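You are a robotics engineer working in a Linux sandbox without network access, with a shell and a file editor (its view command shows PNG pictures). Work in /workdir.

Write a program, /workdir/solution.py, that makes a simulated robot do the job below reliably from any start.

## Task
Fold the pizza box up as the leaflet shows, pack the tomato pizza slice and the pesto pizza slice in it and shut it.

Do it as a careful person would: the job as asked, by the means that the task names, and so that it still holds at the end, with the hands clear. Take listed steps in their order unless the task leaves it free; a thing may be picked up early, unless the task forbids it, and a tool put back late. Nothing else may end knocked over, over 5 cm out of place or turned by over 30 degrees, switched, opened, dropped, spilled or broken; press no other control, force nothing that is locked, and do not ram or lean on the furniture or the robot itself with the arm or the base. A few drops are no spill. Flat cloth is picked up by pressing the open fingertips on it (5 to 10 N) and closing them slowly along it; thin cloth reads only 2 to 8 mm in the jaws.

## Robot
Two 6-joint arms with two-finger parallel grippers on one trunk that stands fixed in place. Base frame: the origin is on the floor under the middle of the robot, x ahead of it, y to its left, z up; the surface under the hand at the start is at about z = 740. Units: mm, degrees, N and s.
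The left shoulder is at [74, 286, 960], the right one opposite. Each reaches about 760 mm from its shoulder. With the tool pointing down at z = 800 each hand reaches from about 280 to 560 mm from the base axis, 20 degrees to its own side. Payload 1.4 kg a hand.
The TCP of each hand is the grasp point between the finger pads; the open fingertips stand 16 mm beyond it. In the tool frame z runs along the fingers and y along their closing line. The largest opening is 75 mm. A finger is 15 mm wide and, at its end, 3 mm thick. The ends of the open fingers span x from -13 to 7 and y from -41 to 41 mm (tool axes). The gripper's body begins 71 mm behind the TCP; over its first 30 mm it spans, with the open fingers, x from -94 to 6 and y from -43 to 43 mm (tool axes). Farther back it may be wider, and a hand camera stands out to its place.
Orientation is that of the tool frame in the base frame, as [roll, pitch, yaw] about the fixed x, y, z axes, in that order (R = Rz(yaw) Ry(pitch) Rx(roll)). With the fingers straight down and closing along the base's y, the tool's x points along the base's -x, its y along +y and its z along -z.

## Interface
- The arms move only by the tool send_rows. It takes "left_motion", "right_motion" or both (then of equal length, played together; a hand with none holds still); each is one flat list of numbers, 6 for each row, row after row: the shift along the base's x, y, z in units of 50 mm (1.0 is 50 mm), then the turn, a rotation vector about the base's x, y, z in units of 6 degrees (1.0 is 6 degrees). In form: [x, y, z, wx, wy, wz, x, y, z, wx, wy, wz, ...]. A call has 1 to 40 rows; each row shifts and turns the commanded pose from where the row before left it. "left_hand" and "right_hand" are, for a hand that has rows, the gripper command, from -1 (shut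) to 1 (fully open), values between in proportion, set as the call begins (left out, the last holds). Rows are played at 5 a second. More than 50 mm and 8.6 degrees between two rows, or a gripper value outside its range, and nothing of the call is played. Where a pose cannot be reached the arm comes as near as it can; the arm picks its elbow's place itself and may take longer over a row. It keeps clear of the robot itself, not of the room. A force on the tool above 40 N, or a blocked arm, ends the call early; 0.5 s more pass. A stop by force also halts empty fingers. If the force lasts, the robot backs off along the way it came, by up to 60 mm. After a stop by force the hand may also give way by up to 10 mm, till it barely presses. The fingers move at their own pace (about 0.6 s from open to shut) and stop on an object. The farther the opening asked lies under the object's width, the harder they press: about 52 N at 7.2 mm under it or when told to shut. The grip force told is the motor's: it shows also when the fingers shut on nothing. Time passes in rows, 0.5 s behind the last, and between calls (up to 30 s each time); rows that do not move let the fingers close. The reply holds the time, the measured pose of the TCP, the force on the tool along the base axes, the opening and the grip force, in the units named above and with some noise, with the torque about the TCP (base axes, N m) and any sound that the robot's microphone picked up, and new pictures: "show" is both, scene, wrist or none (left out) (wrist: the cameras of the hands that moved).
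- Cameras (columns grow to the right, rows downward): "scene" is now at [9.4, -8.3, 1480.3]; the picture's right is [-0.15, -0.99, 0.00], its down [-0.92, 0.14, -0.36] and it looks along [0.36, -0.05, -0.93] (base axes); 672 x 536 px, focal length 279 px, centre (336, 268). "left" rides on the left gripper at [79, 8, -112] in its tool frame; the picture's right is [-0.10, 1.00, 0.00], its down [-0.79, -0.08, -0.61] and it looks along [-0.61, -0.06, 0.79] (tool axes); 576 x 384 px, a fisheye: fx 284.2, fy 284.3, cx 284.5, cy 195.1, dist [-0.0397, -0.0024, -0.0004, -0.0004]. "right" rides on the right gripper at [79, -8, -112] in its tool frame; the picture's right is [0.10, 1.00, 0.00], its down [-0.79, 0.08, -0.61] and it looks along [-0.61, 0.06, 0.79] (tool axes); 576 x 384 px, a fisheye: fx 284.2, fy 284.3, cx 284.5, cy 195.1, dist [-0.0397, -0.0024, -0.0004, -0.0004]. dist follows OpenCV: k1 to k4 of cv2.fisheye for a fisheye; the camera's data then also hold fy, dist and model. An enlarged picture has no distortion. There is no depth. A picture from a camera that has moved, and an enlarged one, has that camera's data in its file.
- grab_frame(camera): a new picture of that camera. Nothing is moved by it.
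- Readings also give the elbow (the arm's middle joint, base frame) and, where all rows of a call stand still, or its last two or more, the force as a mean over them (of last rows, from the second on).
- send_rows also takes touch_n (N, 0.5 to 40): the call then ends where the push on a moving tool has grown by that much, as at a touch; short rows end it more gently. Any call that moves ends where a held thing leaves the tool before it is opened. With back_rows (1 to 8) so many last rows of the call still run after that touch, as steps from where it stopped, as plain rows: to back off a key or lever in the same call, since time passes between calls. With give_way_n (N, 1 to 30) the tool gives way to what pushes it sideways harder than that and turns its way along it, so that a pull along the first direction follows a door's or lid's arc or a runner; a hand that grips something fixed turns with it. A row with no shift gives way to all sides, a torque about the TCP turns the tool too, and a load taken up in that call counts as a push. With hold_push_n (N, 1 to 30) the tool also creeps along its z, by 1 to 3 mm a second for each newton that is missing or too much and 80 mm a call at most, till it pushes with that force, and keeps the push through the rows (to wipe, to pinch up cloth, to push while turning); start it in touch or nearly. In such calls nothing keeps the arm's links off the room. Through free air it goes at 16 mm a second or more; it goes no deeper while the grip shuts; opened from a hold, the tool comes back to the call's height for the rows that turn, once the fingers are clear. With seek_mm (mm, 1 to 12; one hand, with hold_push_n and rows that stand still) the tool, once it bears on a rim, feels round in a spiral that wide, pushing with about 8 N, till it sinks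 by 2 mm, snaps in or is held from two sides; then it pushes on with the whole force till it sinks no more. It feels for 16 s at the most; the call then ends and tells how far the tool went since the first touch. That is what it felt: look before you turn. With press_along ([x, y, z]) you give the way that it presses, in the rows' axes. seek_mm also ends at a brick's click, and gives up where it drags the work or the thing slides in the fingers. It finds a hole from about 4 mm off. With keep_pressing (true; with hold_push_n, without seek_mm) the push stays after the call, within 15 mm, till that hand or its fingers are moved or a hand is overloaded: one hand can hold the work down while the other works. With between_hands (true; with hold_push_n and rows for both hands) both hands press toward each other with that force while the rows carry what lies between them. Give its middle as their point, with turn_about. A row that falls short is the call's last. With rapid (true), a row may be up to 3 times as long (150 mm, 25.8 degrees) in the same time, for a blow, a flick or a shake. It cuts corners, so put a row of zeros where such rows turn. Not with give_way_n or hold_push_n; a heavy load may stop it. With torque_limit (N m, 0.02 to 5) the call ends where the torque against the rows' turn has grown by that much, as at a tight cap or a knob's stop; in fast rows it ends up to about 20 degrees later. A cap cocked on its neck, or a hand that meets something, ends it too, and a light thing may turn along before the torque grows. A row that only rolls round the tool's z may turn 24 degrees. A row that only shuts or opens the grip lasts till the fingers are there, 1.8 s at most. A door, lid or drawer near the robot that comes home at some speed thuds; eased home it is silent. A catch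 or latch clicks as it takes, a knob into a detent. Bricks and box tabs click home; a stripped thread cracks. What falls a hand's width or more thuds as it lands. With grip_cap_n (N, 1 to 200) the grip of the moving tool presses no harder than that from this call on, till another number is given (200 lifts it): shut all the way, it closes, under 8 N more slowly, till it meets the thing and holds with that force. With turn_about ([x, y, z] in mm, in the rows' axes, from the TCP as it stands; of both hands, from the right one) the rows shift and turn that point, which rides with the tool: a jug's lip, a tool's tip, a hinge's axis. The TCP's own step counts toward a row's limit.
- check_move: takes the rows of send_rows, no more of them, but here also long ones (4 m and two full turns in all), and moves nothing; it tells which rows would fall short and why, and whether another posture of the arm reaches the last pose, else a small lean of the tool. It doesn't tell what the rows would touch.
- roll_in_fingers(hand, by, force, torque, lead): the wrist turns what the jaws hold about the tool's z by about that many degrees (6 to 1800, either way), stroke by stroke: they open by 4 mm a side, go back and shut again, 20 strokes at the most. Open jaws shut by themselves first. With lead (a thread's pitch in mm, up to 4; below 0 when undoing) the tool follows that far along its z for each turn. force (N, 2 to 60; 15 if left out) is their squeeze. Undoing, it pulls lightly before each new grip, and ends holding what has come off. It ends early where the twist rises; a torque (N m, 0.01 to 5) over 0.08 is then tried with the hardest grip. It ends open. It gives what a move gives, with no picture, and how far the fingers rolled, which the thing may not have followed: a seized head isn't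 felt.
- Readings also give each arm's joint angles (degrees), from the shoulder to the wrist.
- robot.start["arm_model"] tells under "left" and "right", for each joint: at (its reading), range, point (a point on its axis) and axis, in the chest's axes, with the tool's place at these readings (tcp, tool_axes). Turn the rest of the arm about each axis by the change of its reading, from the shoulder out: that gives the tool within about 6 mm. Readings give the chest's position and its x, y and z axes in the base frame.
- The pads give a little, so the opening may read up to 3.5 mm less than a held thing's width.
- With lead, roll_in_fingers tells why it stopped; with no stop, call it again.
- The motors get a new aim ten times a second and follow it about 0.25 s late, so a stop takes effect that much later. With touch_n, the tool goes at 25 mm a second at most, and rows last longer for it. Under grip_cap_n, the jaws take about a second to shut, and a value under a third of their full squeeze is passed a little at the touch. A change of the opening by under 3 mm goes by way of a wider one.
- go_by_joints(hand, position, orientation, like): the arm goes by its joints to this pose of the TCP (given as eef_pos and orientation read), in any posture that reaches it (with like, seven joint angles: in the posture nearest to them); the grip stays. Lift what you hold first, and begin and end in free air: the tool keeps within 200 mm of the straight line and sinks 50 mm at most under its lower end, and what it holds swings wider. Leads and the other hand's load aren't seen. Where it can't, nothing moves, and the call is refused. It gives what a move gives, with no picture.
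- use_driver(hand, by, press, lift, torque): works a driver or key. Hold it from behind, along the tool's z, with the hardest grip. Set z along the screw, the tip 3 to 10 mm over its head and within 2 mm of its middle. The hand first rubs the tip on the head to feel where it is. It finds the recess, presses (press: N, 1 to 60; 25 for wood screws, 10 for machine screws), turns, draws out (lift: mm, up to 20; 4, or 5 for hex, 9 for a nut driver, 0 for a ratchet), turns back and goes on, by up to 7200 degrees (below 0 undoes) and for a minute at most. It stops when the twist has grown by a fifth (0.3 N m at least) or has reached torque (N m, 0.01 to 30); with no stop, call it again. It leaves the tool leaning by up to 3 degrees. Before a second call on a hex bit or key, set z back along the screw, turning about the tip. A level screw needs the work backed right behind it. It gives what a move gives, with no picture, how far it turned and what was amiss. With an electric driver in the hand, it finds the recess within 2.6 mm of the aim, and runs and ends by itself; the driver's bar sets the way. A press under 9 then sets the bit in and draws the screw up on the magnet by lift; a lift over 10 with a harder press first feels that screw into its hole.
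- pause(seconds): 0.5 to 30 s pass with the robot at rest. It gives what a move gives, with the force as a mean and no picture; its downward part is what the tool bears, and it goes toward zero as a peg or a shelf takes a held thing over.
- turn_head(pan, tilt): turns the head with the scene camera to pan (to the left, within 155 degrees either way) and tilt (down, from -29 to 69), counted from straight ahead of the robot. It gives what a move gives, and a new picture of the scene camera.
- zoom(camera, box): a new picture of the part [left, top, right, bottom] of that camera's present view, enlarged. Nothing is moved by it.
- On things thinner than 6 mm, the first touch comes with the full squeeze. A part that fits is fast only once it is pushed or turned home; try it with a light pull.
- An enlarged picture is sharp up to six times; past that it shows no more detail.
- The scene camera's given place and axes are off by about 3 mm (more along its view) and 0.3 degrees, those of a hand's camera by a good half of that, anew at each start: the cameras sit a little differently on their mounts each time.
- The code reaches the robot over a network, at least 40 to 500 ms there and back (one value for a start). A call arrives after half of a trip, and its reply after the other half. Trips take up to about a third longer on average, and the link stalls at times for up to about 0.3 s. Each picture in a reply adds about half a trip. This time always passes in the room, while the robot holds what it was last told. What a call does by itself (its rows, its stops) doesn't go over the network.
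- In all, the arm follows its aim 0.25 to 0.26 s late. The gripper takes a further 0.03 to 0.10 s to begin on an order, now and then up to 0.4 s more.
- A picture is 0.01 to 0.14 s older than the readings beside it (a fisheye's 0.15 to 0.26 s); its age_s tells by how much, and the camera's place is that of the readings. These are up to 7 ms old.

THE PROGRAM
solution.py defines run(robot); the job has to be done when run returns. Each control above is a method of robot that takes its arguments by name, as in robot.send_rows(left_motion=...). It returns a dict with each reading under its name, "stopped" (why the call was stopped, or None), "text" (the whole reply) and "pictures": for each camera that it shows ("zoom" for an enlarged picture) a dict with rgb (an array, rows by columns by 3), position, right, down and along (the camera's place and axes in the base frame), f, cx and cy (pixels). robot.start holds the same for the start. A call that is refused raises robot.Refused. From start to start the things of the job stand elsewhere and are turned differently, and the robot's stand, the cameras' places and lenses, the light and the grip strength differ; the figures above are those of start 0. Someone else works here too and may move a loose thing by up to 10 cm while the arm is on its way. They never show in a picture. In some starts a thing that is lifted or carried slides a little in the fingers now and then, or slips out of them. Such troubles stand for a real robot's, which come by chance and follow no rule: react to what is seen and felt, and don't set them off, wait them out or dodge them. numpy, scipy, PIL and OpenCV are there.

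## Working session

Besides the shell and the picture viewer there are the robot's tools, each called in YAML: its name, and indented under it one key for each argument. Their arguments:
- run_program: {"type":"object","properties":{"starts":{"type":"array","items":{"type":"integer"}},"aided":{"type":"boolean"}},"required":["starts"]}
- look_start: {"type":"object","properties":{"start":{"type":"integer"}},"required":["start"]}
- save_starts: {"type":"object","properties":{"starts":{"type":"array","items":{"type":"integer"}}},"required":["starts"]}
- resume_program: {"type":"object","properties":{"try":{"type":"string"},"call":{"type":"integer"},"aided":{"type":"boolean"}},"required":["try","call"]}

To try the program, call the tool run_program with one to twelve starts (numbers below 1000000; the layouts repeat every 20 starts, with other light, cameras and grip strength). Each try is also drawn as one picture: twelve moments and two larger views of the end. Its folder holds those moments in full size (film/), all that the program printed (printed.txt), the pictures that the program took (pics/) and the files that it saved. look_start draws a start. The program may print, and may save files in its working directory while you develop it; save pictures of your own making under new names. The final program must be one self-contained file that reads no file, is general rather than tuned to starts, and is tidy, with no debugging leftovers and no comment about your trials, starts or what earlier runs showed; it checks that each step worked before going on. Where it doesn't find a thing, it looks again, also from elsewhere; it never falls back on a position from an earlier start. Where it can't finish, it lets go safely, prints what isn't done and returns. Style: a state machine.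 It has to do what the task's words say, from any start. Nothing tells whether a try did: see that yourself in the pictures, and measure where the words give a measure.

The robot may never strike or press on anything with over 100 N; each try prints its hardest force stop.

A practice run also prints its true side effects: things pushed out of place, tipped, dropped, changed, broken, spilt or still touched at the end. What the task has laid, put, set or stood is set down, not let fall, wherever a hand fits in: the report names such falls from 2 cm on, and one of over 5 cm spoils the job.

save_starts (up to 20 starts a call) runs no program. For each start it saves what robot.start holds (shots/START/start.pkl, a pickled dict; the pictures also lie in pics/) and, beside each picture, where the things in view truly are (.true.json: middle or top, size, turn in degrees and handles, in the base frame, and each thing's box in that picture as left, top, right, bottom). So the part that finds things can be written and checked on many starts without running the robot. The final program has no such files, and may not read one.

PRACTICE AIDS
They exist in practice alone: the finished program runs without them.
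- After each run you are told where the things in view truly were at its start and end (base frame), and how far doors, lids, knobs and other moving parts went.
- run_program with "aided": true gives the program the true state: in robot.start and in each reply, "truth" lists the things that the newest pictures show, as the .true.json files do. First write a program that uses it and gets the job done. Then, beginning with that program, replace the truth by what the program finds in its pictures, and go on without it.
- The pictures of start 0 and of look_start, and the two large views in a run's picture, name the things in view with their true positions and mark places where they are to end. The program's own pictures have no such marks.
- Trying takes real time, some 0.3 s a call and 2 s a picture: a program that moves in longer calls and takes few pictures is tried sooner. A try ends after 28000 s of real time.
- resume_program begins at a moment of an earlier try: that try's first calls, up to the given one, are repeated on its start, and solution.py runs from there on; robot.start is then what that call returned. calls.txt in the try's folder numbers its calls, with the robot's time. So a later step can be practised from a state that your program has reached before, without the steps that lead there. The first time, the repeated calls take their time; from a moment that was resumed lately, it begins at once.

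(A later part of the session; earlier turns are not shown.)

```bash
cd /workdir && cat src/d_sight.py src/e_motion.py src/f_folds.py
```

```text
# --------------------------------------------------------------------------- seeing


class Picture:
    """A picture with its lens and the place that the readings give for its camera."""

    def __init__(self, data):
        self.data = data
        self.frame = Frame(np.array([data['right'], data['down'], data['along']]).T,
                           np.array(data['position']))
        self.rgb = cv2.GaussianBlur(data['rgb'].astype(np.float32), (0, 0), 0.8)
        self.size = vec(*self.rgb.shape[1::-1])
        self.focal = vec(data['f'], data.get('fy', data['f']))
        self.centre = vec(data['cx'], data['cy'])
        self.fisheye = data.get('model') == 'fisheye'

    def stretch(self, angle):
        return 1 + sum(k * angle ** (2 * i + 2) for i, k in enumerate(self.data['dist']))

    def project(self, points):
        """Pixels of points given in the camera's frame."""
        if not self.fisheye:
            return points[..., :2] / np.maximum(points[..., 2:], 1) * self.focal + self.centre
        radius = np.linalg.norm(points[..., :2], axis=-1, keepdims=True) + 1e-9
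        angle = np.arctan2(radius, points[..., 2:])
        return points[..., :2] / radius * angle * self.stretch(angle) * self.focal + self.centre

    def rays(self, pixels):
        flat_ = (pixels - self.centre) / self.focal
        if not self.fisheye:
            return unit(np.concatenate([flat_, np.ones_like(flat_[..., :1])], -1))
        radius = np.linalg.norm(flat_, axis=-1, keepdims=True) + 1e-9
        angle = radius
        for _ in range(4):
            angle = radius / self.stretch(angle)
        return np.concatenate([flat_ / radius * np.sin(angle), np.cos(angle)], -1)

    def shows(self, pixels, border=3):
        return ((pixels > border) & (pixels < self.size - 1 - border)).all(-1)

    def sample(self, pixels):
        """Colours at pixels; black outside the picture."""
        grid = pixels.reshape(len(pixels), -1, 2).astype(np.float32)
        colours = cv2.remap(self.rgb, grid, None, cv2.INTER_LINEAR, borderValue=0)
        return colours.reshape(pixels.shape[:-1] + (3,))


def image_normals(view, points, along, outward):
    """Pixels of edge points, and the unit normals of the edges there, pointing outward."""
    pixels = view(points)
    normals = unit((view(points + 0.3 * along) - pixels)[:, ::-1] * (1, -1))
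    side = np.sign(((view(points + 0.3 * outward) - pixels) * normals).sum(1))
    return pixels, normals * side[:, None]


def find_lens_shift(picture, tool, width):
    """How far a hand's camera sits from its given place, from the outline of the fingers."""
    rows = []
    for side in (-1, 1):
        for f in np.linspace(0.05, 1, 10):
            rows.append([(6, side * (width / 2 + 3 + 4.1 * f), -1 - 23 * f), (0, side * 0.18, -1), side * Y])
            rows.append([(-6 - 16 * f, side * (width / 2 + 0.2 - 0.45 * f), -1 - 23 * f), (-0.7, 0, -1), -side * Y])
        rows += [[(6, side * (width / 2 + y), -0.2), Y, Z] for y in (1.2, 1.5, 1.8)]
    points, along, outward = np.array(rows, float).transpose(1, 0, 2)
    to_camera = picture.frame.inverse() * tool
    shift = np.zeros(3)
    for reach in (12, 6, 3, 2):
        def view(p):
            return picture.project(to_camera(p - shift))
        pixels, normals = image_normals(view, points, along, outward)
        steps = np.arange(-reach - 1, reach + 1.1, 0.25)
        light = picture.sample(pixels[:, None] + normals[:, None] * steps[:, None]).mean(2)
        rise = (light[:, 8:] - light[:, :-8]) * (light[:, :-8] < 90)
        peak = rise.max(1)
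        near = np.abs(np.arange(rise.shape[1]) - rise.argmax(1)[:, None]) < 8
        mass = np.maximum(rise - 0.6 * peak[:, None], 0) * near
        offset = mass @ steps[4:-4] / (mass.sum(1) + 1e-9)
        slope = np.stack([((view(points - 0.1 * v) - pixels) * normals).sum(1) * 10 for v in np.eye(3)], 1)
        change = np.zeros(3)
        for i in range(5):
            weight = (peak > 10) / (1 + ((offset - slope @ change) / max(0.4, reach / 3 / (1 + i))) ** 2)
            change = np.linalg.solve(slope.T @ (slope * weight[:, None]) + 0.02 * np.eye(3),
                                     slope.T @ (weight * offset) - 0.02 * shift)
        shift = shift + change
    return shift


def redness(colours):
    return np.log((colours[..., 0] + 8) / (colours[..., 1] + 8))


class Palette:
    """Tells card from table in one camera's pictures, by the ratio of red to green."""

    def __init__(self):
        self.card, self.table = 0.19, -0.11

    def learn(self, colours):
        """Takes the two hues from colours of which most are card or table."""
        hues = redness(colours[colours.max(-1) > 70])
        card, table = self.card, self.table
        for _ in range(4):
            parts = [hues[np.abs(hues - hue) < (card - table) / 2] for hue in (card, table)]
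            if min(map(len, parts)) < 40:
                return
            card, table = map(np.median, parts)
        if card - table > 0.2:
            self.card, self.table = float(card), float(table)

    def level(self, colours):
        """1 for the card's hue, -1 for the table's."""
        return (2 * redness(colours) - self.card - self.table) / (self.card - self.table)

    def classes(self, colours):
        """1 for card, -1 for table, 0 for anything else."""
        level, lit = self.level(colours), colours.max(-1) > 50
        return lit * (((level > 0.35) & (level < 3)).astype(int) - ((level < -0.5) & (level > -2.2)))


class Fit(namedtuple('Fit', 'x P index agree judged')):
    def good(self, share=0.6):
        return self.agree.sum() >= max(30, share * self.judged.sum())


FAR, NEAR = (36, 22, 12, 6, 3, 3), (14, 8, 4, 3)
PLACE, ANGLES = slice(0, 4), slice(4, 18)
OFFSETS = {'left': slice(18, 24), 'right': slice(24, 30), 'scene': slice(30, 36)}


class Belief:
    """Kalman estimate of the box's place, its crease angles and each camera's errors."""

    def __init__(self, arms):
        self.arms = arms
        self.x = np.zeros(36)
        self.x[3] = 740
        joints = [0.5, 0.8, 1.2, 1.3, 1.2, 1.5]
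        self.P = np.diag(np.r_[300, 300, 90, 1, [0.3] * 14, joints, joints, 3, 3, 3, [0.3] * 3] ** 2)
        self.palettes = {name: Palette() for name in OFFSETS}

    @property
    def box(self):
        return flat(*self.x[PLACE])

    def angle(self, name):
        return self.x[4 + CREASES.index(name)]

    def doubt(self, name):
        k = 4 + CREASES.index(name)
        return math.sqrt(self.P[k, k])

    def expect(self, name, angle, doubt):
        """Forget what was known of a crease and start from a guess."""
        k = 4 + CREASES.index(name)
        self.P[k], self.P[:, k] = 0, 0
        self.x[k], self.P[k, k] = angle, doubt ** 2

    def loosen(self, part, doubts):
        self.P[part, part] += np.diag(np.square(doubts))

    def panel(self, name):
        return self.box * panel_frames(self.x[ANGLES])[NAMES.index(name)]

    def tool(self, hand):
        arm = self.arms[hand]
        return arm.chain.forward(arm.links(self.x[OFFSETS[hand]]))[0]

    def camera(self, name, picture, x):
        """The camera's true frame, and its twist (turn, shift at the origin) per unit of error."""
        errors = x[OFFSETS[name]]
        if name == 'scene':
            frame = Frame(turn_matrix(errors[3:]) @ picture.frame.R, picture.frame.t + errors[:3])
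            turns = np.r_[np.zeros((3, 3)), np.radians(np.eye(3))]
            return frame, turns, np.r_[np.eye(3), np.cross(frame.t, turns[3:])]
        arm = self.arms[name]
        tool, axes, points = arm.chain.forward(arm.links(errors))
        mount = arm.reading.inverse() * picture.frame
        turns = np.radians(axes)
        return tool * Frame(mount.R, mount.t + arm.lens_shift), turns, np.cross(points, turns)

    def outline(self, name, picture, x):
        """The model's edge points that the camera sees, in the box frame, and what lies behind."""
        frames = panel_frames(x[ANGLES])
        to_camera = self.camera(name, picture, x)[0].inverse() * flat(*x[PLACE])
        eye = to_camera.inverse().t
        R, t = (np.array(part)[PATTERN.owner] for part in zip(*frames))
        local = np.einsum('nji,nj->ni', R, eye - t) - PATTERN.points
        facing = (local * PATTERN.outward).sum(1) > 0
        own = PATTERN.points + Z * (HALF * np.sign(local[:, 2]) * np.where(facing, -1, 1))[:, None]
        points = np.einsum('nij,nj->ni', R, own) + t
        seen = to_camera(points)
        k = np.flatnonzero(picture.shows(picture.project(seen)) & (seen[:, 2] > 20))
        points, rays = points[k], points[k] - eye
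        along, outward = (np.einsum('nij,nj->ni', R[k], v[k]) for v in (PATTERN.along, PATTERN.outward))
        aside = unit(np.cross(rays, along))
        aside *= np.sign((aside * outward).sum(1))[:, None]
        distance = np.linalg.norm(rays, axis=1)
        beside = [rays + d * aside for d in (-0.7, 1, 1 + 5 * distance[:, None] / picture.focal[0])]
        reach, _ = PATTERN.cast(frames, eye, np.concatenate(beside), np.tile(PATTERN.owner[k], 3))
        gap = (reach.reshape(3, -1) - 1) * distance
        keep = (gap[0] > -2) & (gap[1:].min(0) > 8)
        on_table = np.isinf(gap[1:]).all(0)
        keep &= on_table | np.isfinite(gap[1:]).all(0)
        return k[keep], own[k][keep], along[keep], aside[keep], facing[k][keep], on_table[keep]

    def linearise(self, name, picture, x, index, own, normals):
        """Where edge points fall along their image normals, and its slope to the state."""
        frames, box = panel_frames(x[ANGLES]), flat(*x[PLACE])
        camera, turns, shifts = self.camera(name, picture, x)
        owner = PATTERN.owner[index]
        R, t = (np.array(part)[owner] for part in zip(*frames))
        points = box(np.einsum('nij,nj->ni', R, own) + t)
        to_camera = camera.inverse()

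        def across(p):
            return (picture.project(to_camera(p)) * normals).sum(1)

        value = across(points)
        pull = np.stack([across(points + 0.1 * v) - value for v in np.eye(3)], 1) * 10
        moment = np.cross(points, pull)
        slope = np.zeros((len(points), len(x)))
        slope[:, [0, 1, 3]] = pull
        slope[:, 2] = np.radians(np.cross(points - box.t, pull)[:, 2])
        hinges = [(box * f, PANELS[c]) for f, c in zip(frames[1:], CREASES)]
        axes = np.radians([f.R @ p.axis for f, p in hinges])
        pivots = np.array([f(p.hinge) for f, p in hinges])
        slope[:, ANGLES] = (moment @ axes.T + pull @ np.cross(pivots, axes).T) * PATTERN.carries[owner]
        slope[:, OFFSETS[name]] = -(moment @ turns.T + pull @ shifts.T)
        return value, slope, points

    def find_edges(self, name, picture, pixels, normals, reach):
        """Where card gives way to table along each normal: offset, found, and judgeable."""
        palette = self.palettes[name]
        steps = np.arange(-reach - 3, reach + 3.1, 0.5)
        colours = picture.sample(pixels[:, None] + normals[:, None] * steps[:, None])
        palette.learn(colours[:, [0, -1]])
        kind = palette.classes(colours)
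        tint = colours[..., 0] - colours[..., 1] * math.exp((palette.card + palette.table) / 2)
        drop = tint[:, 4:-8] - tint[:, 8:-4]
        score = drop * ((kind[:, :-12] == 1) & (kind[:, 12:] == -1))
        best = np.clip((score / (1 + (steps[6:-6] / reach) ** 2)).argmax(1), 1, score.shape[1] - 2)
        before, peak, after = (drop[np.arange(len(best)), best + d] for d in (-1, 0, 1))
        fine = np.clip(0.5 * (before - after) / np.minimum(before - 2 * peak + after, -1e-6), -1, 1)
        found = score[np.arange(len(best)), best] > 4
        return steps[6:-6][best] + 0.5 * fine, found, (kind[:, 0] != 0) & (kind[:, -1] != 0)

    def fit(self, name, picture, start=None, reaches=FAR):
        """Best state for a picture: the state, its covariance, and which edge points agree."""
        x = (self.x if start is None else start).copy()
        prior = np.linalg.inv(self.P)
        for reach in reaches:
            index, own, along, aside, facing, on_table = self.outline(name, picture, x)
            index, own, along, aside, facing = (v[on_table] for v in (index, own, along, aside, facing))
            if len(index) < 10:
                return Fit(self.x, self.P, index, np.zeros(len(index), bool), np.zeros(len(index), bool))
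            box, to_camera = flat(*x[PLACE]), self.camera(name, picture, x)[0].inverse()
            points = self.linearise(name, picture, x, index, own, np.zeros(2))[2]
            pixels, normals = image_normals(lambda p: picture.project(to_camera(p)), points,
                                            along @ box.R.T, aside @ box.R.T)
            offset, found, judged = self.find_edges(name, picture, pixels, normals, reach)
            goal = (pixels * normals).sum(1) + offset
            for i in range(3):
                value, slope, _ = self.linearise(name, picture, x, index, own, normals)
                miss, spread = goal - value, max(0.7, reach / 4 / (1 + i / 2))
                weight = found * np.where(facing, 0.1, 0.3) / (spread * (1 + (miss / spread) ** 2)) ** 2
                information = slope.T @ (slope * weight[:, None]) + prior
                x = x + np.linalg.solve(information, slope.T @ (weight * miss) - prior @ (x - self.x))
        agree = found & (np.abs(miss) < 1.5)
        return Fit(x, np.linalg.inv(information), index, agree, judged | agree)

    def search(self, name, picture, radius, turns):
        """The state with the box moved to where its silhouette best matches the picture."""
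        cell, x = 2.5, self.x.copy()
        camera, box = self.camera(name, picture, x)[0], self.box

        def grid(half):
            steps = np.arange(-round(half / cell), round(half / cell) + 1) * cell
            return np.stack([*np.meshgrid(steps, steps + 70), np.full((len(steps),) * 2, HALF)], -1)

        seen = camera.inverse()(box(grid(300 + radius)))
        kind = self.palettes[name].classes(picture.sample(picture.project(seen))) * (seen[..., 2] > 20)
        kind, points, eye = kind.astype(np.float32), grid(300), box.inverse()(camera.t)
        which = PATTERN.cast(panel_frames(x[ANGLES]), eye, points.reshape(-1, 3) - eye)[1]
        shape = (which >= 0).reshape(points.shape[:2]).astype(np.float32)
        band = np.ones((11, 11), np.uint8)
        template = 2 * shape - 0.8 * cv2.erode(shape, band) - cv2.dilate(shape, band)
        middle, best = (len(shape) - 1) / 2, (-np.inf,)
        for yaw in turns:
            spin = cv2.getRotationMatrix2D((middle, middle), -float(yaw), 1)
            turned = cv2.warpAffine(template, spin, template.shape)
            score = (3 * cv2.matchTemplate(kind, turned, cv2.TM_CCORR)
                     - cv2.matchTemplate(np.abs(kind), np.abs(turned), cv2.TM_CCORR))
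            _, peak, _, where = cv2.minMaxLoc(score)
            best = max(best, (peak, yaw, where))
        moved = box * flat(*(np.array(best[2]) - (len(score) - 1) / 2) * cell, 0) * swing(70 * Y, Z, best[1])
        x[:3] = *moved.t[:2], x[2] + best[1]
        return x

    def mismatch(self, name, picture, x):
        """How many sampled pixels show card where the state has table, or the reverse."""
        pixels = np.stack(np.meshgrid(*(np.arange(2, size - 2, 4.0) for size in picture.size)), -1).reshape(-1, 2)
        kind = self.palettes[name].classes(picture.sample(pixels[None])[0])
        camera = flat(*x[PLACE]).inverse() * self.camera(name, picture, x)[0]
        which = PATTERN.cast(panel_frames(x[ANGLES]), camera.t, picture.rays(pixels[kind != 0]) @ camera.R.T)[1]
        return int(((which >= 0) != (kind[kind != 0] > 0)).sum())

    def settle(self, name, picture, fit):
        """Tries other angles for each crease that is in doubt."""
        for k, crease in enumerate(CREASES, ANGLES.start):
            if self.doubt(crease) > 15:
                starts = [np.where(np.arange(len(fit.x)) == k, angle, fit.x) for angle in range(0, 121, 10)]
                start = min(starts, key=lambda x: self.mismatch(name, picture, x))
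                fit = min(fit, self.fit(name, picture, start, NEAR), key=lambda f: self.mismatch(name, picture, f.x))
        return fit

    def update(self, name, picture):
        """Takes in a picture. Returns the fit, or None if the box is not recognised in it."""
        bent = np.abs(self.x[ANGLES]) > 3
        self.loosen(ANGLES, bent * 1.5)
        known = self.P.copy()
        fit = self.settle(name, picture, self.fit(name, picture))
        if not fit.good(0.8):
            self.loosen(ANGLES, bent * 10)
            self.loosen(OFFSETS[name], [0.5] * 6)
            self.loosen(PLACE, [3, 3, 1, 0])
            fit = max(fit, self.fit(name, picture), key=lambda f: f.agree.sum() - 8 * (f is not fit))
        if not fit.good():
            start = self.search(name, picture, 130, range(-36, 37, 3))
            fit = self.fit(name, picture, start, NEAR)
            if not fit.good() or (fit.x - self.x) @ np.linalg.solve(self.P, fit.x - self.x) > 30:
                self.loosen(PLACE, [60, 60, 20, 0])
                fit = self.fit(name, picture, start, NEAR)
            fit = self.settle(name, picture, fit)
        self.P = known
        if not fit.good():
            return None
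        self.x, self.P = fit.x, fit.P
        return fit
# --------------------------------------------------------------------------- moving


class Trouble(Exception):
    """A step did not go as planned."""


def between(a, b, share):
    return Frame(turn_matrix(turn_vector(b.R @ a.R.T) * share) @ a.R, a.t + (b.t - a.t) * share)


class Body:
    """Moves the hands through poses in the base frame and keeps the belief up to date."""

    def __init__(self, robot):
        self.robot = robot
        self.arms = {hand: Arm(hand, robot.start) for hand in HANDS}
        self.belief = Belief(self.arms)
        self.lead = {hand: np.zeros(6) for hand in HANDS}
        self.aimed = {hand: self.arms[hand].q for hand in HANDS}
        for hand, arm in self.arms.items():
            arm.lens_shift = find_lens_shift(Picture(robot.start['pictures'][hand]), arm.reading, arm.width)

    def take(self, reply):
        for hand, arm in self.arms.items():
            before = arm.q
            arm.read(reply)
            moved = np.abs(arm.q - before)
            drift = min(0.07, 0.02 * moved.max()) + 0.003 * moved
            self.belief.loosen(OFFSETS[hand], drift * vec(1, 1, 1, 2, 2, 2))
        self.reply = reply
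        return reply

    def command_for(self, hand, pose):
        """The command that brings the true tool to a pose, through slack, drag and softness."""
        chain = self.arms[hand].chain
        q, margin = chain.inverse(pose)
        if margin < 0:
            raise Trouble('a pose of the %s hand is out of reach' % hand)
        q = q - self.belief.x[OFFSETS[hand]] - chain.sag(q)
        if pose.push is None:
            self.lead[hand] = np.clip(self.lead[hand] + 4 * (q - self.aimed[hand]), -PLAY - DRAG, PLAY + DRAG)
            extra = self.lead[hand]
        else:
            self.lead[hand] = self.lead[hand] * 0
            extra = np.degrees(chain.torques(q, pose.push, pose.at) / STIFFNESS)
        self.aimed[hand] = q
        return chain.forward(q + extra)[0]

    def pushing(self, hand):
        """The force that the fingertips exert, from how far the joints trail their command."""
        arm = self.arms[hand]
        tool, axes, points = arm.chain.forward(arm.q)
        weight = 1 / (DRAG * STIFFNESS)
        levers = np.cross(axes, tool.t - points) / 1000
        torques = np.radians(arm.chain.inverse(arm.command)[0] - arm.q) * STIFFNESS
        return np.linalg.lstsq(levers * weight[:, None], torques * weight, rcond=None)[0]

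    def rows(self, hand, commands, step, angle):
        rows, last = [], self.arms[hand].command
        for goal in commands:
            count = max(1, math.ceil(np.linalg.norm(goal(-TIP) - last(-TIP)) / step),
                        math.ceil(np.linalg.norm(turn_vector(goal.R @ last.R.T)) / angle))
            rows += [between(last, goal, (i + 1) / count) for i in range(count)]
            last = goal
        return rows or [last]

    def send(self, plans, count, options):
        for hand, plan in plans.items():
            arm, rows = self.arms[hand], []
            for i in range(count):
                goal = plan[min(i, len(plan) - 1)]
                rows += [*(goal(-TIP) - arm.command(-TIP)) / 50, *turn_vector(goal.R @ arm.command.R.T) / 6]
                arm.command = goal
                if i < len(plan) - 1:
                    arm.follow(arm.chain.inverse(goal)[0])
            options[hand + '_motion'] = [float(v) for v in rows]
        return self.take(self.robot.send_rows(**options))

    def move(self, step=20, angle=6, still=0, widths=None, cap=None, show=None, **ways):
        """Plays each hand's list of poses; widths are set as the move begins."""
        plans = {hand: [self.command_for(hand, pose) for pose in poses] for hand, poses in ways.items()}
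        options = {hand + '_hand': max(-1.0, min(1.0, float(2 * width / OPEN - 1)))
                   for hand, width in (widths or {}).items()}
        if cap:
            options['grip_cap_n'] = cap
        while True:
            plans = {hand: self.rows(hand, plan, step + 0.01, angle + 0.01) for hand, plan in plans.items()}
            count = max(map(len, plans.values())) + still
            reply = self.send(plans, min(count, 40), dict(options, show=show) if show and count <= 40 else options)
            played, options = min(count, 40), {}
            if reply['stopped']:
                for hand, arm in self.arms.items():
                    plans.setdefault(hand, [arm.command])
                    arm.command = arm.reading
                if 'left the tool' not in reply['stopped']:
                    raise Trouble('the arm stopped: %s' % reply['stopped'])
                played = int(re.search(r'\d+', reply['stopped']).group()) - 1
            elif 'out of reach' in reply['text']:
                for hand in plans:
                    self.arms[hand].command = self.arms[hand].reading
                raise Trouble('the arm fell short of a pose')
            elif played == count:
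                return reply
            plans = {hand: plan[played:] or plan[-1:] for hand, plan in plans.items()}

    def route(self, hand, goal, floor):
        """Poses from here to a goal, by the joints, with the fingertips lifted over a floor."""
        chain, here = self.arms[hand].chain, self.belief.tool(hand)

        def lifted(pose):
            return chain.nearest(Pose(pose.R, pose.t + Z * max(0, floor - pose.t[2])))

        ends = [lifted(here), lifted(goal)]
        first, last = (chain.inverse(p)[0] for p in ends)
        count = math.ceil(np.abs(last - first).max() / 8)
        way = [chain.forward(first + (last - first) * (i + 1) / count)[0] for i in range(count - 1)]
        return [ends[0]] + [lifted(pose) for pose in way] + [ends[1], goal]

    def look(self, hand, reply=None):
        reply = reply or self.move(show='wrist', **{hand: []})
        self.picture = Picture(reply['pictures'][hand])
        fit = self.belief.update(hand, self.picture)
        if fit is None:
            raise Trouble('the %s camera does not show the box as expected' % hand)
        return fit

# --------------------------------------------------------------------------- folding a flat panel up

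LENGTH = {'side': 36.5, 'wing': 29.0, 'flap': 28.6, 'inner': 33.5}


class Grasp(namedtuple('Grasp', 'flip pitch')):
    """Hand poses with the jaws across a crease.

    In a crease's frame the origin is on the hinge, +x points to the panel that is folded and
    +z up. A positive roll leans the hand the way the panel folds.
    """

    def axes(self, roll):
        down = np.array([self.flip * Y, self.flip * X, -Z]).T
        return turn(-Y, roll) @ turn(X, self.pitch) @ down

    def heel(self):
        """How far the pitch puts a fingertip's corner below its middle."""
        return 6 * abs(sin(self.pitch))

    def astride(self, inner, width, roll, height=0.0, press=None, share=1.0):
        """The inner fingertip at x = inner and some height over the card, or pressing on it."""
        R = self.axes(roll)
        tip = vec(inner, 0, HALF + height + self.heel() + 3 * sin(max(roll, 0)))
        at = -self.flip * Y * width / 2
        return Pose(R, tip - R @ at, None if press is None else -Z * press, at * share)

    def under(self, outer, width, roll, push=None):
        """The outer fingertip at the point outer = (x, z)."""
        R = self.axes(roll)
        return Pose(R, vec(outer[0], 0, outer[1]) - R @ Y * self.flip * width / 2, push)


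def raised(pose, height):
    return Pose(pose.R, pose.t + Z * height)


def drawn_back(pose, distance):
    return Pose(pose.R, pose.t - pose.R @ Z * distance)
```

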